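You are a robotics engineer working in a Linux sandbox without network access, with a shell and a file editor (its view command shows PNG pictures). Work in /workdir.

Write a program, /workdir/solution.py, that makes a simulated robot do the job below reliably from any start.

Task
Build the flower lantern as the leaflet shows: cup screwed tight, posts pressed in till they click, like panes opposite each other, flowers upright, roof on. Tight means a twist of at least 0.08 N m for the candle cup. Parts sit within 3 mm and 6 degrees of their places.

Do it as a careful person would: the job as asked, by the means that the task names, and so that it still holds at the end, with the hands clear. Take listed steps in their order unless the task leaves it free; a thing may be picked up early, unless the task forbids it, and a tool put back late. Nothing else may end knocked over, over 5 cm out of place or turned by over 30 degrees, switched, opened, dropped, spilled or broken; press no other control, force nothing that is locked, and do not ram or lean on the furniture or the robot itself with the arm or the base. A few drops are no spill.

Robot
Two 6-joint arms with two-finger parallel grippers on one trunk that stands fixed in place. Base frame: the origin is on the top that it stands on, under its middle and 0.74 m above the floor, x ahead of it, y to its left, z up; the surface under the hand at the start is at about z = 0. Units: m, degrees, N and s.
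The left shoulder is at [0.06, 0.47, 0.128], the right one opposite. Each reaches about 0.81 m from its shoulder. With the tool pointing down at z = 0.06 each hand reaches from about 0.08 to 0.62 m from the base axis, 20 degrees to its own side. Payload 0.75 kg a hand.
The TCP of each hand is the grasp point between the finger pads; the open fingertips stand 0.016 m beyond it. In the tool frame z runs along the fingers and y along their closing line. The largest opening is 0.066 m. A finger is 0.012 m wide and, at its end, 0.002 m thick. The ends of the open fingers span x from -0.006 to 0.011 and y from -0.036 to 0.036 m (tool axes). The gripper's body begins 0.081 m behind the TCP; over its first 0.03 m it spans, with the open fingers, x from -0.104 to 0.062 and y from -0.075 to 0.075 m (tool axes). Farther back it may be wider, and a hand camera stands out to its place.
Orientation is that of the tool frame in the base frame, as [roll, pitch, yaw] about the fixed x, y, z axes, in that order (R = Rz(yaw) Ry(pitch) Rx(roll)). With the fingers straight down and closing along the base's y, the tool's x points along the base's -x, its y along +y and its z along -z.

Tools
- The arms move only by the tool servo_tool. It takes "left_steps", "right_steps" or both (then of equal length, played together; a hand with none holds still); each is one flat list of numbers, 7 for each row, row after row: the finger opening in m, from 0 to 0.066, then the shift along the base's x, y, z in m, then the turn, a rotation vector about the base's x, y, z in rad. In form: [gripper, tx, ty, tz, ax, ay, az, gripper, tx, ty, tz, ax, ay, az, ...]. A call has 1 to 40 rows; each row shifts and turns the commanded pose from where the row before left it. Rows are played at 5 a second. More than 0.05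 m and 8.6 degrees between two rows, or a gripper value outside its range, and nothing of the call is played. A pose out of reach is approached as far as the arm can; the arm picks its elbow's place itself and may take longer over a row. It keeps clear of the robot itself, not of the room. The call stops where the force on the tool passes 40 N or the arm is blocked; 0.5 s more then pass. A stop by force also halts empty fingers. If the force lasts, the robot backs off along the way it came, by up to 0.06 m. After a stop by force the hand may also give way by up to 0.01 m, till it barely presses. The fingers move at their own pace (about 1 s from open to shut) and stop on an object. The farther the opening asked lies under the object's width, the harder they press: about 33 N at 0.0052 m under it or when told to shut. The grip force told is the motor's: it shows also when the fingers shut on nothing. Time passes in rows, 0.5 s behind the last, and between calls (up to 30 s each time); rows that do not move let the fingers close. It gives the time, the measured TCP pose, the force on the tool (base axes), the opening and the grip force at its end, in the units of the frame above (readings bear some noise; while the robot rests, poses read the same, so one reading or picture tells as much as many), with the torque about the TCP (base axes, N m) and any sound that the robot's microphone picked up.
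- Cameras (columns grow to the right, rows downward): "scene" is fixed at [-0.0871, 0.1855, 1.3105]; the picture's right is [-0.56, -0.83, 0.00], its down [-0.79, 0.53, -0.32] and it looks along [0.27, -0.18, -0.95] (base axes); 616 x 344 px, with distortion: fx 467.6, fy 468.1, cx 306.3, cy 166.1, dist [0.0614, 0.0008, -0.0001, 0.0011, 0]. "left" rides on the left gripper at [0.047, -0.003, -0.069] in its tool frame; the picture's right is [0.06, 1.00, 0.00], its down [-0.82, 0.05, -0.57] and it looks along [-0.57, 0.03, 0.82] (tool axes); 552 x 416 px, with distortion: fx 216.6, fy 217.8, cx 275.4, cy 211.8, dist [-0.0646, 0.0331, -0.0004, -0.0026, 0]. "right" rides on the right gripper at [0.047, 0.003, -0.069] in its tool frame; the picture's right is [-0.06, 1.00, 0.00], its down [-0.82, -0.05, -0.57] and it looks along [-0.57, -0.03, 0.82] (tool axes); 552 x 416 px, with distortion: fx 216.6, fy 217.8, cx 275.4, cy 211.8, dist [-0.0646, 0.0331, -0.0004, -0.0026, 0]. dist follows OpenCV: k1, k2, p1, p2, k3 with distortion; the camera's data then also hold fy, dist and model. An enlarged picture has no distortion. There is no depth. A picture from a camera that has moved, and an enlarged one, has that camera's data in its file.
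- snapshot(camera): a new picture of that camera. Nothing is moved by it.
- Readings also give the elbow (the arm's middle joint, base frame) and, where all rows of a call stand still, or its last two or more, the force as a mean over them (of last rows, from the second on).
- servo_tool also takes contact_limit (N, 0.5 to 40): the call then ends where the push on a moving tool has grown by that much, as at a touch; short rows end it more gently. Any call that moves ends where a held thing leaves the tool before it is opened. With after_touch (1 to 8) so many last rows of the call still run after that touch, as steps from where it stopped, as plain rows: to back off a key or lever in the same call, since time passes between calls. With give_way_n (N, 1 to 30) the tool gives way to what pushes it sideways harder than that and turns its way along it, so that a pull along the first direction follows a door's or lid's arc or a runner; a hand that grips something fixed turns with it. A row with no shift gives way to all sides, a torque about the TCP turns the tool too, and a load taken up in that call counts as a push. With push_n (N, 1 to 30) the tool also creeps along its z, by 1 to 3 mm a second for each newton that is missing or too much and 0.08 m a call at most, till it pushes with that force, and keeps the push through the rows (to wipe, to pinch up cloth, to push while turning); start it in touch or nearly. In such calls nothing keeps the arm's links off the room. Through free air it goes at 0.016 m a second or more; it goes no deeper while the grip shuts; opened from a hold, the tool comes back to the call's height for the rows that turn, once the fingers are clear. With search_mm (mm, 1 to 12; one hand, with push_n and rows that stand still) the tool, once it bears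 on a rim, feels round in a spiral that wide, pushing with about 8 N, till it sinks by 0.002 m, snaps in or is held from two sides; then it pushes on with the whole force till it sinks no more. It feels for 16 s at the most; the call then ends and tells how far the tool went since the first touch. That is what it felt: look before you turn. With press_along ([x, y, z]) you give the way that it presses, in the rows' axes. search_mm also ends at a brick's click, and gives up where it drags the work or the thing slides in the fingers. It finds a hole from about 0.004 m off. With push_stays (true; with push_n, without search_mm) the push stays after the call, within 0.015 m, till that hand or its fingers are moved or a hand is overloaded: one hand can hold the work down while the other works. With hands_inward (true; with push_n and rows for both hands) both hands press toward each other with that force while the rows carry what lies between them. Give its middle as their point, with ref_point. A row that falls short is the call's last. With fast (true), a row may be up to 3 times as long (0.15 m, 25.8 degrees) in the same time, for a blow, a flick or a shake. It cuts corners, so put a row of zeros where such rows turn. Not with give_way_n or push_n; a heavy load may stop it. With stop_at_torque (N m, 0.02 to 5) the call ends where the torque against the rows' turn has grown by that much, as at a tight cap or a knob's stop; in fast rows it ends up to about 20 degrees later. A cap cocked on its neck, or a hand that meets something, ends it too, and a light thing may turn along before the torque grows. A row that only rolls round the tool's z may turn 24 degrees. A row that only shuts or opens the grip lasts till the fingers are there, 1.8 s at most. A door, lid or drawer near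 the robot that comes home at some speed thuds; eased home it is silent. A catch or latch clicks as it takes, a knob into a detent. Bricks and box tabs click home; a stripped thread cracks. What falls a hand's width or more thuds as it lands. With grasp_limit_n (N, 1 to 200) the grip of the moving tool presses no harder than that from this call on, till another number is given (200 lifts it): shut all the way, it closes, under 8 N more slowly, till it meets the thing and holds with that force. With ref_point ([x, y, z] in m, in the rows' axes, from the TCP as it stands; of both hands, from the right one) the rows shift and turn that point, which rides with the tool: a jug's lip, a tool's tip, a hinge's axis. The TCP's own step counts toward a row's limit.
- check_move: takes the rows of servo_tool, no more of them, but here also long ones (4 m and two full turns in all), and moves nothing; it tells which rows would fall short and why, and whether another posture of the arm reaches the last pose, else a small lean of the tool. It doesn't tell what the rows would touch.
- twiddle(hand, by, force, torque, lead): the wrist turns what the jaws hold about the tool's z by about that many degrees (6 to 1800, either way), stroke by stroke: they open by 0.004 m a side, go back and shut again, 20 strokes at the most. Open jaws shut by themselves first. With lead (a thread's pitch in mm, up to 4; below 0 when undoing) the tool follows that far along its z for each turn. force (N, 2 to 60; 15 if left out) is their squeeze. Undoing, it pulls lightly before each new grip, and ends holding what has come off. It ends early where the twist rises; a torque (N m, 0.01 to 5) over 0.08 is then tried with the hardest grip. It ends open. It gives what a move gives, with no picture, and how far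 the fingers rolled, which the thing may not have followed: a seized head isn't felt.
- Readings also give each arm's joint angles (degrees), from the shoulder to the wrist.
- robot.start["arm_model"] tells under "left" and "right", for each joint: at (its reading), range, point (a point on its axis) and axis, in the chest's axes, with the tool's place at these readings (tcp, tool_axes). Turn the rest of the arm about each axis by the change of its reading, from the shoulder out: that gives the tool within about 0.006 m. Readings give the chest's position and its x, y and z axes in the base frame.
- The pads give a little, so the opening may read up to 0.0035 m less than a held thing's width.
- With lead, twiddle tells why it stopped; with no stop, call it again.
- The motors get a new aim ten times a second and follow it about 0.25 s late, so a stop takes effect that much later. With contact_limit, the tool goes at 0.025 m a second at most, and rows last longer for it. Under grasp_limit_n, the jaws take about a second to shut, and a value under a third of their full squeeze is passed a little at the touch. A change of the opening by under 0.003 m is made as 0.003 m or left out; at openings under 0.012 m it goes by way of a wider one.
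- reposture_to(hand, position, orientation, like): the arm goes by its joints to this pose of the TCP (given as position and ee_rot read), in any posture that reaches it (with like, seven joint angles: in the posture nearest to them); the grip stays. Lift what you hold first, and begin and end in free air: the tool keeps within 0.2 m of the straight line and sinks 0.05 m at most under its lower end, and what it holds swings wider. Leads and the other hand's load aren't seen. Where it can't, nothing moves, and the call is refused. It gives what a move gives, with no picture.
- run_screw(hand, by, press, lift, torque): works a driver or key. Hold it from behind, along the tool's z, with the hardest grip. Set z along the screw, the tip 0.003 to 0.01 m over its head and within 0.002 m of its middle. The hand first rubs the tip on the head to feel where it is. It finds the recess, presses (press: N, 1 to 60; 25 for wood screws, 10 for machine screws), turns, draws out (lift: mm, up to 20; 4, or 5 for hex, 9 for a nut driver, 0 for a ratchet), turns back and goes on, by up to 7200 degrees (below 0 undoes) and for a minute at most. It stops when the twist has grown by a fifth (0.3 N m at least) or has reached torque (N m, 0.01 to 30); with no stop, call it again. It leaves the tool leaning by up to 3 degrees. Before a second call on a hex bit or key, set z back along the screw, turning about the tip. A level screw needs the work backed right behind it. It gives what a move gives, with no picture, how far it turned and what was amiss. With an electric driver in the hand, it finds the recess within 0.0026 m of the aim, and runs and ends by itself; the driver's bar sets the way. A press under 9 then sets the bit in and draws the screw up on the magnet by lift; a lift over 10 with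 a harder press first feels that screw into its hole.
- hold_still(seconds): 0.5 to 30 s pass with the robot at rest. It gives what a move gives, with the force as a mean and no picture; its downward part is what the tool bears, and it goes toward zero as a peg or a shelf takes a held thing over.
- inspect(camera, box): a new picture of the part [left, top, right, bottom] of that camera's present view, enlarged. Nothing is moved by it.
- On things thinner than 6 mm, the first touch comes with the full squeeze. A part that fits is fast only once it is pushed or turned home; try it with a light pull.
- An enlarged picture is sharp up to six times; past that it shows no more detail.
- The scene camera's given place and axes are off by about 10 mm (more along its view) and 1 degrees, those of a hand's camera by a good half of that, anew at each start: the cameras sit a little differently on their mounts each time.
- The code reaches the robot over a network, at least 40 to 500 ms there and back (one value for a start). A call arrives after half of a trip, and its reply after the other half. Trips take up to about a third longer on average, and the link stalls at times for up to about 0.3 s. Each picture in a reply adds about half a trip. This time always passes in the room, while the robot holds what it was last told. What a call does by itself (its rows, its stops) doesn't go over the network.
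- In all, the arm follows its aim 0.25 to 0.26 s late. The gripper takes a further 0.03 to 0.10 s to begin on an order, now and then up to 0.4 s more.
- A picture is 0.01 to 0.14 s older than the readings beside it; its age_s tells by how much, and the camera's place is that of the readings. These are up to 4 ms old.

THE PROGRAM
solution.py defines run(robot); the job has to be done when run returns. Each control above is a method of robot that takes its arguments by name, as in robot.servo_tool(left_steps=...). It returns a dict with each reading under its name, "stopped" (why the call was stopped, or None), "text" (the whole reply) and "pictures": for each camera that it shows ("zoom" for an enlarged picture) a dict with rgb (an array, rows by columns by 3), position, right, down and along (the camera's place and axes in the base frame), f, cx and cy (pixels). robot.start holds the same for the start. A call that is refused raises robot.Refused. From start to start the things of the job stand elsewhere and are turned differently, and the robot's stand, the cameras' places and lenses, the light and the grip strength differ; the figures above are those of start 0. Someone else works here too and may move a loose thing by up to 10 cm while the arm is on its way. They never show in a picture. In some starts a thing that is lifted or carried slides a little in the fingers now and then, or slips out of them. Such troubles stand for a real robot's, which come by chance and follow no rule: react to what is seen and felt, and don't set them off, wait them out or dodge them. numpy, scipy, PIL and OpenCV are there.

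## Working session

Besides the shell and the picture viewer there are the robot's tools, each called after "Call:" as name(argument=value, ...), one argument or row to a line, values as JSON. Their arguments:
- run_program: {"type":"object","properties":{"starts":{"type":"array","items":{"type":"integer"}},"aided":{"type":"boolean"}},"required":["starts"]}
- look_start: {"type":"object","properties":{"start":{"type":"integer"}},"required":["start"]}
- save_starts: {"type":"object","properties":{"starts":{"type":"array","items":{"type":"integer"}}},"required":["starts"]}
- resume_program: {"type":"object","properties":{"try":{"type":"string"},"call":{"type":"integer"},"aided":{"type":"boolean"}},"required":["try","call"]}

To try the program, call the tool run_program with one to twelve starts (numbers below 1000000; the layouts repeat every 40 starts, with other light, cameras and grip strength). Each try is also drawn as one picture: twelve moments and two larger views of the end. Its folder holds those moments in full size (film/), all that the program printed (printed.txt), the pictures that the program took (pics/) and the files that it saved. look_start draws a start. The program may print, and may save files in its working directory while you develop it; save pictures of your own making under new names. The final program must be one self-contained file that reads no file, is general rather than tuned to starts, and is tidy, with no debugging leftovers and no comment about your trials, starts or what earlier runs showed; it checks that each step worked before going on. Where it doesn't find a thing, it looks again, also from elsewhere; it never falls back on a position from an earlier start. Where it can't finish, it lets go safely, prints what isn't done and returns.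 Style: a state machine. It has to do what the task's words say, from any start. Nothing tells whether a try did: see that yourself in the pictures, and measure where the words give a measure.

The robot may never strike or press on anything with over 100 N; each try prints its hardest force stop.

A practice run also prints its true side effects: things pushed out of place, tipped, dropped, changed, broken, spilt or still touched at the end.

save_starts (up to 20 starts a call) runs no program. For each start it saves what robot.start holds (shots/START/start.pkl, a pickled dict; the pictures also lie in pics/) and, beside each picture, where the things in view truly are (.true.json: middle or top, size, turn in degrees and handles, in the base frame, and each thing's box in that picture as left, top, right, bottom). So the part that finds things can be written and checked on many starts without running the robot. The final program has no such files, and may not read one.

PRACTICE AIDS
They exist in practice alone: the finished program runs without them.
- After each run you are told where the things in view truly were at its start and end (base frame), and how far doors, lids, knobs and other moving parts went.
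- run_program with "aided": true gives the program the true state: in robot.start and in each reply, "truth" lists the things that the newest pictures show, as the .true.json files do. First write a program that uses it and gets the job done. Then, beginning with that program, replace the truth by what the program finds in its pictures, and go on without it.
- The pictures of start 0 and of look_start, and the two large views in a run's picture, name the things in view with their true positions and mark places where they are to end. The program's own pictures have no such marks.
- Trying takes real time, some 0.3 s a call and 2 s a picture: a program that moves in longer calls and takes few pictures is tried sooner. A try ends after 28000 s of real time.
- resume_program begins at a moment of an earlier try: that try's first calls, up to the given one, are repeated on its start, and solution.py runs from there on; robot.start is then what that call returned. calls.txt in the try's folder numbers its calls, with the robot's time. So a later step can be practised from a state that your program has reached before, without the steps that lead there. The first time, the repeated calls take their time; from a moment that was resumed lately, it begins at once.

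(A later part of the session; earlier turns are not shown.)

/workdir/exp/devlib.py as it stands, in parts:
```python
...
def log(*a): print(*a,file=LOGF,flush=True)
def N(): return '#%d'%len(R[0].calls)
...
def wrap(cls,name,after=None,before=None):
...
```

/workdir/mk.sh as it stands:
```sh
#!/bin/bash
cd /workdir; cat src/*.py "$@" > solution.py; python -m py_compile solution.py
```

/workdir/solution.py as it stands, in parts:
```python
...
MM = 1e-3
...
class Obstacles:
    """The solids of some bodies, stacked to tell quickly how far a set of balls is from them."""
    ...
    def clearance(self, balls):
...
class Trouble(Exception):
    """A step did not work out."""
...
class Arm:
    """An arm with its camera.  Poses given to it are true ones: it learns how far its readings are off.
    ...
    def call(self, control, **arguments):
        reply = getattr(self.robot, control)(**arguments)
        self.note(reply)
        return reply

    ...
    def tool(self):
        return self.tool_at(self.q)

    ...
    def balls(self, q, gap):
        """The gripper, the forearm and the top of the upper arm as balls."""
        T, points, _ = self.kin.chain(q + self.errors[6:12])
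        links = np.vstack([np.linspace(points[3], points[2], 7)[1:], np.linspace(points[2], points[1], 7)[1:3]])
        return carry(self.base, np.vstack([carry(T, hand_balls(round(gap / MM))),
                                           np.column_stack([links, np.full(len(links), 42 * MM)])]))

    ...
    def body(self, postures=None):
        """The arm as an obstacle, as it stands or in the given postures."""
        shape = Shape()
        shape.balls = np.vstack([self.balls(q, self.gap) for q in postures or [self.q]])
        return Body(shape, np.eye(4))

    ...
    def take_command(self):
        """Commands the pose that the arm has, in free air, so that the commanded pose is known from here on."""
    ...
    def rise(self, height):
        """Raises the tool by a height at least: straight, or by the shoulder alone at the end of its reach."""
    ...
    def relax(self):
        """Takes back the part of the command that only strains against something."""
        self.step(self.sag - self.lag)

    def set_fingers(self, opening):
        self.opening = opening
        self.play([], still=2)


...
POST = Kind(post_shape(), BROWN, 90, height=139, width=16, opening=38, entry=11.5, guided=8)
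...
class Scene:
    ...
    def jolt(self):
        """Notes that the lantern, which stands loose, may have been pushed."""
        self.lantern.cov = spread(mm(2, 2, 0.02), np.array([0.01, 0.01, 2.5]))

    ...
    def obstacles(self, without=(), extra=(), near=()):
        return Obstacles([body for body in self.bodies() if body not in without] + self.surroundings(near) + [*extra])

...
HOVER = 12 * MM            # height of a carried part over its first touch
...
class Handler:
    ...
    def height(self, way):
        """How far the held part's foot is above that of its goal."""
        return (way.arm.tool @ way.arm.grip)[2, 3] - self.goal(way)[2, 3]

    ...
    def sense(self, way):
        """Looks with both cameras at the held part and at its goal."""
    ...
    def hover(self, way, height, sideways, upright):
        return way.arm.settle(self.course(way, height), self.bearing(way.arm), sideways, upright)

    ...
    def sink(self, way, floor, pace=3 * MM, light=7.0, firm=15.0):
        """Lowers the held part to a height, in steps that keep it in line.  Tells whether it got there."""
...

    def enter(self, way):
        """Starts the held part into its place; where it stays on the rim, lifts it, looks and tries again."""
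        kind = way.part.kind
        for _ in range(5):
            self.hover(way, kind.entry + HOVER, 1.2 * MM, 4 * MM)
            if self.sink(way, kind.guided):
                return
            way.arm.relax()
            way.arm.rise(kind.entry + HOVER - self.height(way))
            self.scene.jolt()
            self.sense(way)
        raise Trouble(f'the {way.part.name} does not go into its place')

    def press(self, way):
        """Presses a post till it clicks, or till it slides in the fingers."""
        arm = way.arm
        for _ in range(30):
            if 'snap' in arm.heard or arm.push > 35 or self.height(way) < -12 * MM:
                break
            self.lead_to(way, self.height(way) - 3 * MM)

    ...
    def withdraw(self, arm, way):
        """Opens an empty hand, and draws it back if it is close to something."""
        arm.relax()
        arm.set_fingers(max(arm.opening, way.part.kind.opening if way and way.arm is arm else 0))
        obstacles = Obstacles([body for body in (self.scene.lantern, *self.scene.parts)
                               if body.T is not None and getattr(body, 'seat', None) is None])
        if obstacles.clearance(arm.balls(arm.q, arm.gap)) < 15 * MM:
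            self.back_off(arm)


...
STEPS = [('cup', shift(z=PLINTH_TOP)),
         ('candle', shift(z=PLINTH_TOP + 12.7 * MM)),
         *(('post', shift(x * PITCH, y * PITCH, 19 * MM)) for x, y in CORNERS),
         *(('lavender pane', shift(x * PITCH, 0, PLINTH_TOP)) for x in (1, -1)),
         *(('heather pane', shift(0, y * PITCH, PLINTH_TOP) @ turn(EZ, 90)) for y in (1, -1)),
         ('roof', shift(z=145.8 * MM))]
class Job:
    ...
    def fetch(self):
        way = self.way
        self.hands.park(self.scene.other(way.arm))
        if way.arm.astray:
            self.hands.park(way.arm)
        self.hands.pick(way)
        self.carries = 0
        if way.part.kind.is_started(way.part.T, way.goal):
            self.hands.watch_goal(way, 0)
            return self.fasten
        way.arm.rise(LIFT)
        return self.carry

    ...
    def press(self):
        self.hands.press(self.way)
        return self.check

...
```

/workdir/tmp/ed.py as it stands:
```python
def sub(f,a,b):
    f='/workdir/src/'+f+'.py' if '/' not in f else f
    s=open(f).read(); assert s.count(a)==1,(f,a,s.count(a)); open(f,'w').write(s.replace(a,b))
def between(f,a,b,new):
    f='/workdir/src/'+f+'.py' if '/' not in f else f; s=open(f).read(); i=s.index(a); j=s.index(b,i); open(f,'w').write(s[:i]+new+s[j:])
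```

```bash
cd /workdir && cat src/c_shapes.py src/e_vision.py
```

```text
# ---------------------------------------------------------------- shapes

# How a material differs from what lies round it, in (lightness, redness, yellowness).
ANY = (0.0, 0.0, 0.0)
DARK = (-1.0, 0.0, 0.0)
SLATE = (-0.7, 0.0, -0.7)
WALNUT = (-0.35, 0.93, 0.0)
BRASS = (0.0, 0.25, 0.97)
BEECH = (0.0, 0.8, 0.6)
PAPER = (0.3, 0.25, -0.45)
FELT = (-0.3, -0.85, -0.45)


class Shape:
    """Points on the edges of a rigid thing, and the solids with which it hides other things."""

    def __init__(self):
        self.parts = []      # point, tangent, the two faces' normals, tint, crease weight, step, rank
        self.boxes = []      # centre, half sizes
        self.rods = []       # first end, second end, radius
        self.balls = np.zeros((0, 4))
        self.outlines = []   # rods whose outline is an edge, with their tint
        self._table = None

    def _add(self, points, tangents, first, second, tint, crease, step):
        n = len(points)
        rank = np.abs(np.arange(n) - n // 2)
        self.parts.append(np.column_stack([
            points, *(np.broadcast_to(np.array(v, float), (n, 3)) for v in (tangents, first, second, tint)),
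            np.full(n, crease), np.full(n, step), rank]))

    def edge(self, a, b, first, second, tint=ANY, crease=0.5):
        """A straight edge between two faces.  A negative crease weight marks the rim of a dark hole."""
        a, b = np.array(a, float), np.array(b, float)
        length = norm(b - a)
        n = max(1, int(length / MM - 0.537))
        at = (np.arange(n) - (n - 1) / 2) * MM + length / 2
        self._add(a + at[:, None] * unit(b - a), unit(b - a), first, second, tint, crease, MM)

    def ring(self, centre, axis, radius, tint=ANY, crease=0.5, hole=False):
        """The rim of a rod's end, or of a round hole, in a face that looks along the axis."""
        n = max(16, int(2 * np.pi * radius / MM))
        u = unit(np.cross(axis, EX if abs(axis[0]) < 0.9 else EY))
        a = np.arange(n)[:, None] * 2 * np.pi / n
        out = np.cos(a) * u + np.sin(a) * np.cross(axis, u)
        self._add(centre + radius * out, np.cross(axis, out), axis, -out if hole else out, tint, crease,
                  2 * np.pi * radius / n)

    def box(self, centre, size, tint=ANY, crease=0.5, edges=True, solid=True, skip=()):
        """A box; no edges are made on the faces in skip, given as (axis, sign)."""
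        centre, half = np.array(centre, float), np.array(size, float) / 2
        if solid:
            self.boxes.append((centre, half))
        for k, si, sj in itertools.product(range(3), (-1, 1), (-1, 1)) if edges else ():
            i, j = (k + 1) % 3, (k + 2) % 3
            if (i, si) not in skip and (j, sj) not in skip:
                first, second, along = si * np.eye(3)[i], sj * np.eye(3)[j], np.eye(3)[k] * half
                middle = centre + (first + second) * half
                self.edge(middle - along, middle + along, first, second, tint, crease)

    def square_hole(self, centre, size, tint=DARK, crease=-1.0):
        for inward in (EX, EY, -EX, -EY):
            middle, along = centre - inward * size / 2, np.cross(EZ, inward) * size / 2
            self.edge(middle - along, middle + along, EZ, inward, tint, crease)

    def rod(self, a, b, radius, tint=ANY, ends=(True, True), crease=0.5, solid=True):
        a, b = np.array(a, float), np.array(b, float)
        if solid:
            self.rods.append((a, b, radius))
        self.outlines.append((a, b, radius, tint))
        for end, other, wanted in ((a, b, ends[0]), (b, a, ends[1])):
            if wanted:
                self.ring(end, unit(end - other), radius, tint, crease)

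    def attach(self, other, T, edges):
        """Adds another shape's solids, and its edges if wanted, at a pose that is square to this one."""
        R = T[:3, :3]
        self.boxes += [(apply(T, centre), np.abs(R @ half)) for centre, half in other.boxes]
        self.rods += [(apply(T, a), apply(T, b), radius) for a, b, radius in other.rods]
        if edges:
            self.outlines += [(apply(T, a), apply(T, b), *rest) for a, b, *rest in other.outlines]
            turned = (other.table[:, 3:12].reshape(-1, 3) @ R.T).reshape(-1, 9)
            self.parts.append(np.column_stack([apply(T, other.table[:, :3]), turned, other.table[:, 12:]]))

    @property
    def table(self):
        if self._table is None:
            self._table = np.vstack(self.parts) if self.parts else np.zeros((0, 18))
        return self._table

    def samples(self, eye, focal, gap):
        """The edge points that face an eye, about gap pixels apart.

        Gives points, tangents, the side on which the tint lies, tints and weights.
        """
        table = self.table
        for a, b, radius, tint in self.outlines:
            axis = unit(b - a)
            across = (eye - a) - axis * ((eye - a) @ axis)
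            if norm(across) > radius * 1.05:
                cosine = radius / norm(across)
                for side in (-1, 1):
                    out = unit(across) * cosine + side * np.cross(axis, unit(across)) * np.sqrt(1 - cosine ** 2)
                    line = Shape()
                    line.edge(a + out * radius, b + out * radius, unit(across), unit(out - unit(across)), tint)
                    table = np.vstack([table, line.parts[0]])
        ray = eye - table[:, :3]
        distance = np.linalg.norm(ray, axis=1)
        ray /= distance[:, None]
        first, second = (ray * table[:, 6:9]).sum(1) > 0, (ray * table[:, 9:12]).sum(1) > 0
        pixels = table[:, 16] * focal / distance * np.linalg.norm(np.cross(table[:, 3:6], ray), axis=1)
        stride = np.maximum(1, np.round(gap / (pixels + 1e-3)))
        hole = table[:, 15] < 0
        weight = np.where(hole, first * -table[:, 15], np.where(first & second, table[:, 15], 1.0 * (first | second)))
        keep = (weight > 0) & (table[:, 17] % stride == 0)
        inward = np.where(hole[:, None], table[:, 9:12], -np.where(first[:, None], table[:, 9:12], table[:, 6:9]))
        tint = table[:, 12:15] * (hole | (first != second))[:, None]
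        return table[keep, :3], table[keep, 3:6], inward[keep], tint[keep], weight[keep]

    def hides(self, eye, points, grow=-0.3 * MM):
        """Which points lie behind this shape's solids; all in its own frame."""
        hidden = np.zeros(len(points), bool)
        ray = points - eye
        ray = np.where(np.abs(ray) < 1e-9, 1e-9, ray)
        for centre, half in self.boxes:
            a, b = (centre - half - grow - eye) / ray, (centre + half + grow - eye) / ray
            enter, leave = np.minimum(a, b).max(1), np.maximum(a, b).min(1)
            hidden |= (enter < leave) & (enter < 1) & (leave > 0)
        for a, b, radius in self.rods:
            axis = unit(b - a)
            height, rise = (eye - a) @ axis, ray @ axis
            rise = np.where(np.abs(rise) < 1e-9, 1e-9, rise)
            off, run = (eye - a) - height * axis, ray - rise[:, None] * axis
            qa, qb = (run ** 2).sum(1) + 1e-15, run @ off
            square = qb ** 2 - qa * (off @ off - (radius + grow) ** 2)
            root = np.sqrt(np.maximum(square, 0))
            low, high = (-grow - height) / rise, (norm(b - a) + grow - height) / rise
            enter = np.maximum((-qb - root) / qa, np.minimum(low, high))
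            leave = np.minimum((-qb + root) / qa, np.maximum(low, high))
            hidden |= (square > 0) & (enter < leave) & (enter < 1) & (leave > 0)
        if len(self.balls):
            centres, length = self.balls[:, :3] - eye, np.linalg.norm(ray, axis=1)[:, None]
            along = ray @ centres.T / length
            inside = (centres ** 2).sum(1) - along ** 2 < (1.2 * self.balls[:, 3]) ** 2
            hidden |= (inside & (along > 0) & (along < length)).any(1)
        return hidden


class Obstacles:
    """The solids of some bodies, stacked to tell quickly how far a set of balls is from them."""

    def __init__(self, bodies):
        frames, halves, rounded, balls = [], [], [], [np.zeros((0, 4))]
        for body in bodies:
            for centre, half in body.shape.boxes:
                frames.append(inv(body.T @ shift(*centre)))
                halves.append(half)
                rounded.append(False)
            for a, b, radius in body.shape.rods:
                frames.append(inv(body.T @ shift(*(a + b) / 2) @ align(EZ, b - a)))
                halves.append((radius, radius, norm(b - a) / 2))
                rounded.append(True)
            balls.append(carry(body.T, body.shape.balls))
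        self.frames, self.halves = np.reshape(frames, (-1, 4, 4)), np.reshape(halves, (-1, 3, 1))
        self.rounded, self.balls = np.array(rounded, bool), np.vstack(balls)

    def clearance(self, balls):
        local = np.abs(self.frames[:, :3, :3] @ balls[:, :3].T + self.frames[:, :3, 3:])
        local[self.rounded, 0] = np.hypot(local[self.rounded, 0], local[self.rounded, 1])
        local[self.rounded, 1] = 0
        beyond = local - self.halves
        distance = np.sqrt((np.maximum(beyond, 0) ** 2).sum(1)) + np.minimum(beyond.max(1), 0)
        between = cdist(self.balls[:, :3], balls[:, :3]) - self.balls[:, 3:]
        return float((np.vstack([distance, between]) - balls[:, 3]).min())


# ---------------------------------------------------------------- pictures and edge fitting

class Body:
    """Something with a pose, and a covariance (in its own axes) that tells how well that is known."""

    def __init__(self, shape, T, cov=None, name=None):
        self.shape, self.T, self.cov, self.name = shape, T, cov, name
        self.lost, self.alarms = T is None, 0


class View:
    """A picture, taken by the camera body eye."""

    def __init__(self, picture, eye):
        self.rgb, self.eye, self.hiders = picture['rgb'], eye, []
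        self.focal = np.array([picture['f'], picture.get('fy', picture['f'])])
        self.centre = np.array([picture['cx'], picture['cy']])
        self.lens = np.array(picture.get('dist', np.zeros(5)), float)
        self.height, self.width = self.rgb.shape[:2]
        self.blocked = np.zeros((self.height, self.width), np.uint8)
        mix = np.array([[0.3, 0.5, 0.2], [1.0, -1.0, 0.0], [0.35, 0.35, -0.7]], np.float32)
        self.colour = cv2.GaussianBlur(self.rgb.astype(np.float32) @ mix.T, (0, 0), 0.6)

    def pixels(self, points):
        """Where points given in the camera's frame lie in the picture."""
        depth = np.maximum(points[:, 2], 1e-4)
        x, y = points[:, 0] / depth, points[:, 1] / depth
        k1, k2, p1, p2, k3 = self.lens
        r2 = np.minimum(x * x + y * y, 9.0)
        gain = 1 + r2 * (k1 + r2 * (k2 + r2 * k3))
        return np.column_stack([x * gain + 2 * p1 * x * y + p2 * (r2 + 2 * x * x),
                                y * gain + p1 * (r2 + 2 * y * y) + 2 * p2 * x * y]) * self.focal + self.centre

    def project(self, points):
        return self.pixels(apply(inv(self.eye.T), np.reshape(points, (-1, 3))))

    def clear(self, pixels, border=3):
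        """Which pixels lie in the picture and are not behind a finger."""
        u, v = np.clip(np.round(pixels), -1, 1e4).astype(int).T
        inside = (u >= border) & (v >= border) & (u < self.width - border) & (v < self.height - border)
        return inside & (self.blocked[v * inside, u * inside] == 0)

    def block(self, points, margin):
        """Marks the convex outline of points, given in the camera's frame, as not to be used."""
        points = points[points[:, 2] > 4 * MM]
        if len(points) >= 3:
            flat = points[:, :2] / points[:, 2:]
            corners = flat[cv2.convexHull(flat.astype(np.float32), returnPoints=False).ravel()]
            rim = np.vstack([np.linspace(a, b, 12, endpoint=False) for a, b in zip(corners, np.roll(corners, -1, 0))])
            outline = np.clip(self.pixels(np.column_stack([rim, np.ones(len(rim))])), -2e4, 2e4)
            outline = np.round(outline).astype(np.int32)
            cv2.fillPoly(self.blocked, [outline], 1)
            cv2.polylines(self.blocked, [outline], True, 1, max(1, int(2 * margin)))

    def shows(self, points, hiders=()):
        """Which points are in the picture, with nothing in front of them."""
        seen = apply(inv(self.eye.T), points)
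        keep = (seen[:, 2] > 15 * MM) & self.clear(self.pixels(seen))
        for body in dict.fromkeys((*hiders, *self.hiders)) if keep.any() else ():
            keep[keep] = ~body.shape.hides(apply(inv(body.T), self.eye.T[:3, 3]), apply(inv(body.T), points[keep]))
        return keep

    def read(self, pixels):
        pixels = pixels.astype(np.float32)
        return cv2.remap(self.colour, pixels[..., 0], pixels[..., 1], cv2.INTER_LINEAR, borderMode=cv2.BORDER_REPLICATE)

    def colours(self, points):
        """The lightness at some points, and the redness and yellowness there as shares of it."""
        u, v = np.clip(np.round(self.project(points)), 0, (self.width - 1, self.height - 1)).astype(int).T
        colour = self.colour[v, u]
        return np.column_stack([colour[:, 0], colour[:, 1:] / (colour[:, :1] + 10)])


class Match:
    """A body's edge points in one view, each with the picture's edges that could belong to it."""

    PEAKS = 5

    def __init__(self, view, body, hiders, gap=4.0):
        self.view, self.body = view, body
        to_camera = inv(view.eye.T) @ body.T
        eye = inv(to_camera)[:3, 3]
        points, tangents, inward, tint, weight = body.shape.samples(eye, view.focal[0], gap)
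        keep = view.shows(apply(body.T, points), (body, *hiders))
        self.points, self.tint, self.weight = points[keep], tint[keep], weight[keep]
        seen = apply(to_camera, self.points)
        self.at = view.pixels(seen)
        along = unit(view.pixels(seen + 1e-5 * tangents[keep] @ to_camera[:3, :3].T) - self.at)
        self.normal = along[:, ::-1] * (1, -1)
        side = view.pixels(seen + 1e-5 * inward[keep] @ to_camera[:3, :3].T) - self.at
        self.normal *= np.where((self.normal * side).sum(1) < 0, -1, 1)[:, None]
        self.offsets = self.strength = None

    def linear(self):
        """How far each point has moved across its edge, and how that changes with the body's and the eye's pose."""
        to_camera = inv(self.view.eye.T) @ self.body.T
        seen = apply(to_camera, self.points)
        at = self.view.pixels(seen)
        slope = np.column_stack([((self.view.pixels(seen + 1e-6 * e) - at) * self.normal).sum(1) * 1e6
                                 for e in np.eye(3)])
        own = slope @ to_camera[:3, :3]
        return (((at - self.at) * self.normal).sum(1), np.hstack([own, np.cross(self.points, own)]),
                -np.hstack([slope, np.cross(seen, slope)]))

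    def search(self, reach):
        """Finds the strongest changes of colour within reach pixels across each edge point."""
        n, far = len(self.at), int(np.ceil(reach.max())) + 2
        steps = np.arange(-far, far + 1.0)
        line = self.at[:, None] + steps[None, :, None] * self.normal[:, None]
        along = self.normal[:, None, ::-1] * (1.2, -1.2)
        profile = (self.view.read(line) + self.view.read(line + along) + self.view.read(line - along)) / 3
        change = np.gradient(profile, axis=1) / (0.35 + profile[..., :1] / 200)
        size = np.linalg.norm(change, axis=2) + 1e-6
        agree = (change * self.tint[:, None]).sum(2) / size
        usable = self.view.clear(line.reshape(-1, 2), 1).reshape(n, -1) & (np.abs(steps) <= reach[:, None])
        left, middle, right = size[:, :-2], size[:, 1:-1], size[:, 2:]
        peak = (middle > left) & (middle >= right) & usable[:, 1:-1]
        fraction = 0.5 * (left - right) / np.minimum(left - 2 * middle + right, -1e-6)
        favour = np.where(self.tint.any(1)[:, None], np.clip(0.6 + 1.2 * agree[:, 1:-1], 0.1, 1), 0.8)
        strength = peak * favour * middle ** 2 / (middle ** 2 + 25) * (0.6 + 0.4 * middle / (middle + 20))
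        best = np.argsort(-strength, axis=1)[:, :self.PEAKS]
        self.strength = np.take_along_axis(strength, best, 1)
        self.offsets = np.take_along_axis(steps[1:-1] + np.clip(fraction, -0.5, 0.5), best, 1)


class Fit:
    """Moves the free bodies (cameras among them) till their edges lie on those of the pictures.

    pairs lists (view, body).  Afterwards support[body] is the share of a body's edge points that found an edge.
    """

    NOISE = 1.0      # pixels, for one edge point
    STRAY = 0.08     # strength of "no edge here"

    def __init__(self, pairs, free, hiders=(), rounds=2, tries=1200):
        self.pairs, self.free, self.hiders = pairs, list(free), hiders
        self.prior = [body.T.copy() for body in self.free]
        size = 6 * len(self.free)
        self.cov = np.zeros((size, size))
        for k, body in enumerate(self.free):
            self.cov[6 * k:6 * k + 6, 6 * k:6 * k + 6] = body.cov + 1e-12 * np.eye(6)
        self.stiffness = np.linalg.inv(self.cov)
        self.information = np.zeros((size, size))
        self.support, self.count, self.matches = {}, {}, []
        for k in range(rounds + 1):
            if not self._match(wide=k == 0):
                break
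            if k == 0:
                self._move(self._explore(tries))
            else:
                for width in (1.5, 0.7) if k == 1 else (0.7,):
                    self._linearise()
                    self._move(self._settle(np.zeros(size), [width] * 3))
        self._report()

    def _match(self, wide):
        matches = [Match(view, body, self.hiders, 6.0 if wide else 4.0) for view, body in self.pairs]
        self.matches = [m for m in matches if len(m.at)]
        if not self.matches:
            return False
        self._linearise()
        doubt = np.sqrt(((self.slopes @ self.cov) * self.slopes).sum(1))
        self.doubt = float(np.median(doubt))
        reach = np.clip(3 * doubt + 3, 4, 70) if wide else np.clip(3 * doubt + 3, 4, 6)
        for match, part in zip(self.matches, np.split(reach, np.cumsum([len(m.at) for m in self.matches])[:-1])):
            match.search(part)
        self.offsets = np.vstack([m.offsets for m in self.matches])
        self.strength = np.vstack([m.strength for m in self.matches])
        self.weight = np.concatenate([m.weight for m in self.matches])
        return True

    def _linearise(self):
        gone, rows = [], []
        for match in self.matches:
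            distance, by_body, by_eye = match.linear()
            row = np.zeros((len(distance), 6 * len(self.free)))
            for k, body in enumerate(self.free):
                row[:, 6 * k:6 * k + 6] += (body is match.body) * by_body + (body is match.view.eye) * by_eye
            gone.append(distance)
            rows.append(row)
        self.gone, self.slopes = np.concatenate(gone), np.vstack(rows)
        self.drift = np.concatenate([as_six(inv(T) @ body.T) for T, body in zip(self.prior, self.free)])

    def _likeness(self, step, width):
        miss = self.offsets - (self.gone + self.slopes @ step)[:, None]
        return self.strength * np.exp(-0.5 * (miss / width) ** 2), miss

    def _score(self, step, width):
        like = self._likeness(step, width)[0].max(1)
        off = self.drift + step
        return self.weight @ np.log1p(like / self.STRAY) / 4 - 0.5 * off @ self.stiffness @ off

    def _settle(self, step, widths):
        for width in widths:
            like, miss = self._likeness(step, width)
            total = like.sum(1)
            weight = self.weight * total / (total + self.STRAY) / max(self.NOISE, width) ** 2
            pull = (like * miss).sum(1) / (total + 1e-12)
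            self.information = self.slopes.T @ (self.slopes * weight[:, None])
            step = step + np.linalg.solve(self.information + self.stiffness,
                                          self.slopes.T @ (weight * pull) - self.stiffness @ (self.drift + step))
        return step

    def _explore(self, tries):
        """Tries many poses drawn from the prior, settles the best of them and keeps the winner."""
        size = len(self.drift)
        first = float(np.clip(self.doubt / 3, 1.2, 6.0))
        grid = np.arange(-80.0, 81.0)
        table = (self.strength[..., None] * np.exp(-0.5 * ((self.offsets[..., None] - grid) / first) ** 2)).max(1)
        table = (np.log1p(table / self.STRAY) * self.weight[:, None]).astype(np.float32)
        draws = np.random.default_rng(0).normal(size=(tries, size)) * 1.2
        steps = draws @ np.linalg.cholesky(self.cov).T
        index = np.clip(np.round(steps @ self.slopes.T + 80), 0, 160).astype(int)
        scores = table[np.arange(len(table)), index].sum(1) / 4 - 0.25 * (draws ** 2).sum(1)
        widths = np.repeat(np.geomspace(first, 1.0, 4), 2)
        seeds = [np.zeros(size), *steps[np.argsort(-scores)[:8]]]
        return max((self._settle(seed, widths) for seed in seeds), key=lambda step: self._score(step, 1.0))

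    def _move(self, step):
        for k, body in enumerate(self.free):
            body.T = body.T @ nudge(step[6 * k:6 * k + 6])

    def _report(self):
        self.posterior = np.linalg.inv(self.information + self.stiffness)
        for _, body in self.pairs:
            self.support[body], self.count[body] = 0.0, 0.0
        if self.matches:
            self._linearise()
            like = self._likeness(np.zeros(len(self.drift)), 1.0)[0].max(1)
            found = np.split(like > 0.2, np.cumsum([len(m.at) for m in self.matches])[:-1])
            for match, hits in zip(self.matches, found):
                match.found = hits
                self.support[match.body] += match.weight @ hits
                self.count[match.body] += match.weight.sum()
        for body in self.support:
            self.support[body] /= max(self.count[body], 1.0)

    def covariance(self, body):
        k = 6 * self.free.index(body)
        return self.posterior[k:k + 6, k:k + 6]

    def seen_by(self, eye):
        """The weight of the edge points that a camera found, and of those that it should have."""
        own = [match for match in self.matches if match.view.eye is eye]
        return sum(match.weight @ match.found for match in own), sum(match.weight.sum() for match in own)

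    def evidence(self, body):
        """The pose and covariance that the pictures alone give a body, with its prior taken out."""
        stiffness = np.linalg.inv(body.cov)
        cov = np.linalg.inv(np.linalg.inv(self.covariance(body)) - stiffness + np.linalg.inv(spread(5 * MM, 1.5)))
        step = as_six(inv(self.prior[self.free.index(body)]) @ body.T)
        return body.T @ nudge(cov @ stiffness @ step), 2 * cov
```

```bash
cd /workdir && ls runs | awk -F_ '{print $1}' | sort | uniq -c | tr '\n' ';'; echo; grep -h "STOP" runs/0[12]*_start*/log.txt | sed -E 's/#[0-9]+//; s/[0-9.]+/N/g' | sort | uniq -c | sort -rn | head -20; echo; grep -H "Setback" runs/02*_start*/log.txt | cut -c1-170
```

```text
      1 002;      1 004;      1 005;      3 006;      2 007;      1 008;      1 009;      1 010;      1 011;      1 012;      1 013;      1 014;      1 015;      1 016;     12 017;      6 018;      8 019;     12 020;      2 021;     12 022;     12 023;
     30      servo_tool STOP stopped in row N (left hand): the torque grew by the amount asked; the commanded pose is now the measured one []
     20      servo_tool STOP stopped in row N (right hand): the torque grew by the amount asked; the commanded pose is now the measured one []
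      4      servo_tool STOP stopped in row N (left hand): the force on the tool passed its limit at N N (the readings are from after the stop); the commanded pose is now the measured one []
      2    # N servo_tool STOP stopped in row N (left hand): the torque grew by the amount asked; the commanded pose is now the measured one []
      1    # N twiddle STOP the twist at the wrist rose to the torque asked for [('fingers rolled', N), ('strokes', N)]
      1    # N servo_tool STOP stopped in row N (left hand): the torque grew by the amount asked; the commanded pose is n []
      1      servo_tool STOP stopped in row N (right hand): the held thing left the tool; the commanded pose is now the measured one []
      1      servo_tool STOP stopped in row N (left hand): the held thing left the tool; the commanded pose is now the measured one []

runs/020_start12/log.txt:!! Setback in "fetch": the fingers missed the cup #90
runs/020_start12/log.txt:!! Setback in "search": the left arm finds no free way #101
runs/020_start12/log.txt:!! Setback in "search": the left arm finds no free way #106
runs/020_start12/log.txt:!! Setback in "search": the left arm finds no free way #111
runs/020_start12/log.txt:!! Setback in "search": the left arm finds no free way #116
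runs/020_start12/log.txt:!! Setback in "search": the left arm finds no free way #121
runs/020_start12/log.txt:!! Setback in "search": the left arm finds no free way #126
runs/020_start12/log.txt:!! Setback in "search": the left arm finds no free way #131
runs/020_start12/log.txt:!! Setback in "search": the left arm finds no free way #136
runs/020_start12/log.txt:!! Setback in "search": the left arm finds no free way #141
runs/020_start2/log.txt:!! Setback in "check": the lavender pane is not home #630
runs/020_start2/log.txt:!! Setback in "check": the lavender pane is not home #656
runs/020_start2/log.txt:!! Setback in "check": the lavender pane is not home #680
runs/020_start21/log.txt:!! Setback in "fetch": stopped in row 7 (left hand): the force on the tool passed its limit at 42 N (the readings are from after the stop); the c
runs/020_start21/log.txt:!! Setback in "fetch": the post is not where it was #99
runs/020_start21/log.txt:!! Setback in "fetch": stopped in row 9 (left hand): the force on the tool passed its limit at 40 N (the readings are from after the stop); the c
runs/020_start21/log.txt:!! Setback in "fetch": the cup is not where it was #143
runs/020_start21/log.txt:!! Setback in "choose": the cup is not where it was #165
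runs/020_start21/log.txt:!! Setback in "fetch": stopped in row 3 (left hand): the force on the tool passed its limit at 48 N (the readings are from after the stop); the c
runs/020_start22/log.txt:!! Setback in "check": the wick is not up #275
runs/020_start22/log.txt:!! Setback in "check": the lavender pane is not home #635
runs/020_start22/log.txt:!! Setback in "check": the lavender pane is not home #657
runs/020_start28/log.txt:!! Setback in "choose": the cup is not where it was #71
runs/020_start6/log.txt:!! Setback in "insert": the post does not go into its place #566
runs/020_start6/log.txt:!! Setback in "check": the lavender pane is not home #775
runs/020_start9/log.txt:!! Setback in "check": the lavender pane is not home #627
runs/020_start9/log.txt:!! Setback in "insert": the lavender pane is not seen in the hand #713
runs/022_start17/log.txt:!! Setback in "fetch": the cup is not where it was #73
runs/022_start17/log.txt:!! Setback in "fetch": the left arm is held back #483
runs/022_start17/log.txt:!! Setback in "fetch": the left arm finds no free way #488
runs/022_start17/log.txt:!! Setback in "fetch": the left arm finds no free way #493
runs/022_start17/log.txt:!! Setback in "fetch": the left arm finds no free way #498
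runs/022_start18/log.txt:!! Setback in "fetch": the cup is not where it was #74
runs/022_start18/log.txt:!! Setback in "fetch": the heather pane is not where it was #729
runs/022_start18/log.txt:!! Setback in "fetch": the heather pane is not where it was #758
runs/022_start18/log.txt:!! Setback in "fetch": the heather pane is not where it was #786
runs/022_start18/log.txt:!! Setback in "choose": the heather pane is not where it was #807
runs/022_start18/log.txt:!! Setback in "choose": the heather pane is not where it was #828
runs/022_start18/log.txt:!! Setback in "fetch": the heather pane is not where it was #855
runs/022_start18/log.txt:!! Setback in "choose": the heather pane is not where it was #876
runs/022_start18/log.txt:!! Setback in "fetch": the heather pane is not where it was #904
runs/022_start18/log.txt:!! Setback in "choose": the heather pane is not where it was #925
runs/022_start18/log.txt:!! Setback in "choose": the heather pane is not where it was #947
runs/022_start21/log.txt:!! Setback in "fetch": stopped in row 4 (left hand): the force on the tool passed its limit at 43 N (the readings are from after the stop); the c
runs/022_start32/log.txt:!! Setback in "choose": the cup is not where it was #70
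runs/022_start33/log.txt:!! Setback in "fetch": stopped in row 5 (right hand): the held thing left the tool; the commanded pose is now the measured one #831
runs/023_start13/log.txt:!! Setback in "carry": stopped in row 8 (left hand): the held thing left the tool; the commanded pose is now the measured one #82
runs/023_start15/log.txt:!! Setback in "choose": the candle is not where it was #235
runs/023_start20/log.txt:!! Setback in "fetch": the cup is not where it was #73
runs/023_start26/log.txt:!! Setback in "choose": the cup is not where it was #68
runs/023_start26/log.txt:!! Setback in "fetch": the roof is not where it was #131
```

```bash
cd /workdir && grep -n -B12 -A32 "left the tool" runs/022_start33/log.txt | cut -c1-190 | sed -n 1,60p; grep -H "measure" runs/02[023]_start*/log.txt | awk '{ if (match($0,/\[[^]]*\]/)) { s=substr($0,RSTART+1,RLENGTH-2); split(s,a,", "); if (sqrt(a[1]^2+a[2]^2+a[3]^2)>9) print } }' | cut -c1-150 | head -40
```

```text
267-   measure heather pane #807 [-0.2, 0.0, -1.1, 0.5, 0.1, -0.2] sup 0.93 n 320
268-   measure heather pane #807 [-0.2, 0.0, 0.1, 0.5, 0.1, -0.2] sup 0.93 n 320
269-   measure heather pane #807 [-0.1, 0.0, -0.2, 0.0, -0.1, 0.0] sup 0.94 n 318
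270-RESULT heather pane #807 [0.0, 0.0, 0.0, 0.0, 0.0, 0.0]
271-!! The heather pane is in place. #807
272-   calib #812 l 0.6/0.1 249/273 pl 0.71 [1.7, -0.7, -1.4]
273-   calib #817 l 0.7/0.1 323/359 pl 0.86 [1.5, -0.9, -1.3]
274-   found roof #817 [401.91  37.9   10.6 ] tilt 0 sup 0.94/1391 score 1.40
275-== fetch #817 roof right direct cost 1.0 tilt 25 short 0
276-   calib #822 r 0.2/0.0 178/178 pl 0.00 [1.5, -0.9, -1.3]
277-   measure roof #822 [0.4, -0.1, 0.5, -0.0, -0.1, 0.1] sup 0.92 n 610
278-   picked #830 gap 14.8 grip 32.9
279:    #831 servo_tool STOP stopped in row 5 (right hand): the held thing left the tool; the commanded pose is now the measured one []
280:!! Setback in "fetch": stopped in row 5 (right hand): the held thing left the tool; the commanded pose is now the measured one #831
281-> recover #831 t 1653.8
282-> search #838 t 1664.4
283-   calib #842 l 0.3/0.1 307/358 pl 0.77 [1.5, -0.9, -1.4]
284-   calib #845 l 0.1/0.0 323/390 pl 0.71 [1.4, -1.0, -1.3]
285-   calib #849 r 0.6/0.1 157/192 pl 0.65 [1.8, -0.6, -1.2]
286-   found roof #849 [403.81  36.93  10.75] tilt 0 sup 0.95/399 score 1.41
287-   calib #855 l 0.4/0.0 247/267 pl 0.88 [1.7, -0.9, -1.3]
288-   calib #860 l 0.5/0.0 686/844 pl 0.78 [1.4, -1.0, -1.7]
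289-   found roof #860 [403.84  36.96  10.75] tilt 0 sup 0.97/1215 score 1.43
290-== fetch #860 roof right direct cost 1.0 tilt 25 short 0
291-   calib #865 r 0.4/0.0 165/174 pl 0.00 [1.4, -1.0, -1.7]
292-   measure roof #865 [0.2, -0.0, 0.2, 0.0, 0.1, 0.2] sup 0.92 n 612
293-   picked #870 gap 14.8 grip 33.2
294-> carry #874 t 1783.5
295-   hover #878 True -0.5,0.2,24.2|2 (1)
296-   calib #884 r 0.0/0.0 6/10 l 0.2/0.1 581/681 pl 0.83 [1.6, -0.6, -1.4]
297-   measure roof #884 [-0.1, -0.2, 0.1, -0.0, 0.1, 0.1] sup 0.91 n 1218
298-> insert #884 t 1810.5
299-   hover #884 True  (0)
300-   sink #894 False 0.5,0.6,22.9|1 0.0,0.3,22.4|2 1.0,-0.4,22.3|-0 0.6,-0.4,21.3|2 -0.7,1.1,18.8|0 0.3,0.9,16.8|2 0.5,-0.3,14.5|2 -0.4,-0.6,11.4|6 -0.8,-1.0,11.0|9 -0.7,-0.8,11.0|13 (10)
301-   calib #903 r 0.0/0.0 3/4 l 0.2/0.1 614/736 pl 0.81 [1.6, -0.3, -1.4]
302-   measure roof #903 [-0.2, 0.7, 0.8, 0.6, -0.0, -0.3] sup 0.83 n 1190
303-   hover #909 True -1.2,-1.9,29.4|3 0.1,-0.1,24.8|2 (6)
304-   sink #916 True -0.2,0.2,23.6|-2 -1.0,0.8,21.4|-0 0.2,0.4,15.9|3 0.9,-0.1,12.9|3 -0.5,0.0,11.9|6 0.4,0.8,8.7|2 0.3,0.3,6.5|-0 (7)
305-> lower #916 t 1849.5
306-   sink #921 False 0.0,0.3,5.2|3 -0.0,0.4,2.3|3 -0.5,-0.1,1.2|7 -1.0,-0.3,0.9|12 -1.2,-0.3,0.9|9 (5)
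307-> check #921 t 1855.3
308-   calib #930 r 0.2/0.1 132/147 l 0.3/0.1 555/661 pl 0.82 [1.7, -0.3, -1.3]
309-   measure roof #930 [0.8, 0.4, -0.7, 0.7, -0.5, -0.1] sup 0.86 n 1392
310-   measure roof #930 [0.8, 0.4, 0.2, 0.7, -0.5, -0.1] sup 0.86 n 1392
311-   measure roof #930 [-0.0, -0.0, -0.0, 0.0, -0.0, 0.0] sup 0.86 n 1392
312-RESULT roof #930 [-0.4, -0.1, 0.2, -0.1, -0.0, -0.5]
runs/020_start21/log.txt:   measure board #157 [23.5, -10.4, 0.0, -0.0, -0.0, -3.5] sup 0.85 n 233
runs/020_start21/log.txt:   measure board #157 [23.5, -10.4, 0.0, -0.0, -0.0, -3.5] sup 0.85 n 233
runs/020_start22/log.txt:   measure lavender pane #711 [4.5, 8.9, -6.8, 1.2, -2.8, -0.1] sup 0.56 n 450
runs/020_start22/log.txt:   measure lavender pane #711 [4.9, 9.4, -19.7, 1.4, -2.6, -0.1] sup 0.81 n 466
runs/020_start22/log.txt:   measure heather pane #820 [0.2, -1.0, -9.1, -0.9, -0.1, -0.3] sup 0.88 n 407
runs/020_start9/log.txt:   measure lavender pane #637 [-0.1, -8.1, 9.4, 5.1, 0.3, 0.1] sup 0.90 n 223
runs/020_start9/log.txt:   measure lavender pane #658 [0.4, 14.2, -0.8, 5.3, -0.1, -0.1] sup 0.39 n 457
runs/020_start9/log.txt:   measure lavender pane #658 [1.5, -12.6, -12.7, -1.6, -0.7, 0.2] sup 0.48 n 454
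runs/020_start9/log.txt:   measure lavender pane #658 [1.6, -12.5, -12.9, -1.3, -0.8, 0.3] sup 0.48 n 458
runs/020_start9/log.txt:   measure lavender pane #683 [0.1, -19.5, -0.0, 0.5, 0.0, 0.6] sup 0.43 n 451
runs/020_start9/log.txt:   measure lavender pane #713 [-0.3, -19.6, 0.3, 0.0, 0.1, 0.5] sup 0.40 n 454
runs/020_start9/log.txt:   measure lavender pane #727 [1.9, 30.2, -1.5, 4.5, -1.7, 1.5] sup 0.43 n 472
runs/020_start9/log.txt:   measure lavender pane #734 [0.4, 30.0, 0.5, 0.0, -0.2, 0.1] sup 0.63 n 470
runs/022_start21/log.txt:   measure heather pane #864 [0.2, 0.0, -10.1, 0.4, -0.3, 0.3] sup 0.92 n 255
runs/023_start24/log.txt:   measure lavender pane #590 [1.6, -0.2, -20.0, 0.8, -0.9, 0.1] sup 0.93 n 376
```

```bash
cd /workdir/tmp && cat > e24.py <<'EOF'
from ed import *
between('j_hands','    def enter(self, way):','    def press(self, way):','''    def enter(self, way):
        """Starts the held part into its place; where it stays on the rim, lifts it, looks and tries again."""
        guided = way.entry / 3 if way.seat is None else way.part.kind.guided
        for _ in range(5):
            self.hover(way, way.entry + HOVER, 1.2 * MM, 4 * MM)
            if self.sink(way, guided):
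                return
            way.arm.relax()
            way.arm.rise(way.entry + HOVER - self.height(way))
            self.scene.jolt()
            self.sense(way)
        raise Trouble(f'the {way.part.name} does not go into its place')

''')
sub('k_job','''        way = self.way
        self.hands.sink(way, -6 * MM)
''','''        way = self.way
        if way.entry:
            self.hands.enter(way)
        self.hands.sink(way, -6 * MM)
''')
sub('j_hands','''        obstacles = Obstacles([body for body in (self.scene.lantern, *self.scene.parts)
                               if body.T is not None and getattr(body, 'seat', None) is None])
        if obstacles.clearance(arm.balls(arm.q, arm.gap)) < 15 * MM:
''','''        loose = [part for part in self.scene.parts if part.T is not None and part.seat is None]
        if Obstacles([self.scene.lantern, *loose]).clearance(arm.balls(arm.q, arm.gap)) < 15 * MM:
''')
EOF
python e24.py
cat > /workdir/exp/drop.py <<'EOF'


# ---------------------------------------------------------------- DEV: let one part go during its carry
DROP_KIND, DROP_OF, KEEP = POST, 4, 6
del STEPS[KEEP:]
DROP=dict(n=0,rows=None,done=False,rng=None)
def _picked(r,s,w):
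    if DROP['rng'] is None:
        DROP['rng']=np.random.default_rng(int(R[0].start['pictures']['left']['rgb'].sum())); DROP['which']=int(DROP['rng'].integers(DROP_OF))
    if w.part.kind is DROP_KIND and not DROP['done']:
        if DROP['n']==DROP['which']: DROP['rows']=int(DROP['rng'].integers(3,24))
        DROP['n']+=1
wrap(Handler,'pick',_picked)
_move=Arm.move
def move(s,aims,still=0):
    if DROP['rows'] is not None and s.held:
        if len(aims)>=DROP['rows']:
            _move(s,aims[:DROP['rows']]); DROP.update(rows=None,done=True)
            s.set_fingers(0.04); s.call('hold_still',seconds=1.5); s.opening=0.0; s.aim,s.astray=s.read,True
            s.take_command(); s.astray=True
            log('   DROPPED',N(),s.held.name,(s.tool@s.grip)[:3,3]*1e3)
            raise Trouble('let go on purpose')
        DROP['rows']-=len(aims)
    _move(s,aims,still)
Arm.move=move
EOF
cd /workdir && ./mk.sh exp/devlib.py exp/drop.py && python -m pyflakes solution.py 2>/dev/null | head; echo built
```

```text
built
```

```bash
cd /workdir && tail -25 solution.py | head -30 && grep -n "guided = way.entry" solution.py && ls runs | tail -3
```

```text
# ---------------------------------------------------------------- DEV: let one part go during its carry
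DROP_KIND, DROP_OF, KEEP = POST, 4, 6
del STEPS[KEEP:]
DROP=dict(n=0,rows=None,done=False,rng=None)
def _picked(r,s,w):
    if DROP['rng'] is None:
        DROP['rng']=np.random.default_rng(int(R[0].start['pictures']['left']['rgb'].sum())); DROP['which']=int(DROP['rng'].integers(DROP_OF))
    if w.part.kind is DROP_KIND and not DROP['done']:
        if DROP['n']==DROP['which']: DROP['rows']=int(DROP['rng'].integers(3,24))
        DROP['n']+=1
wrap(Handler,'pick',_picked)
_move=Arm.move
def move(s,aims,still=0):
    if DROP['rows'] is not None and s.held:
        if len(aims)>=DROP['rows']:
            _move(s,aims[:DROP['rows']]); DROP.update(rows=None,done=True)
            s.set_fingers(0.04); s.call('hold_still',seconds=1.5); s.opening=0.0; s.aim,s.astray=s.read,True
            s.take_command(); s.astray=True
            log('   DROPPED',N(),s.held.name,(s.tool@s.grip)[:3,3]*1e3)
            raise Trouble('let go on purpose')
        DROP['rows']-=len(aims)
    _move(s,aims,still)
Arm.move=move
1931:        guided = way.entry / 3 if way.seat is None else way.part.kind.guided
023_start27
023_start5
023_start7
```

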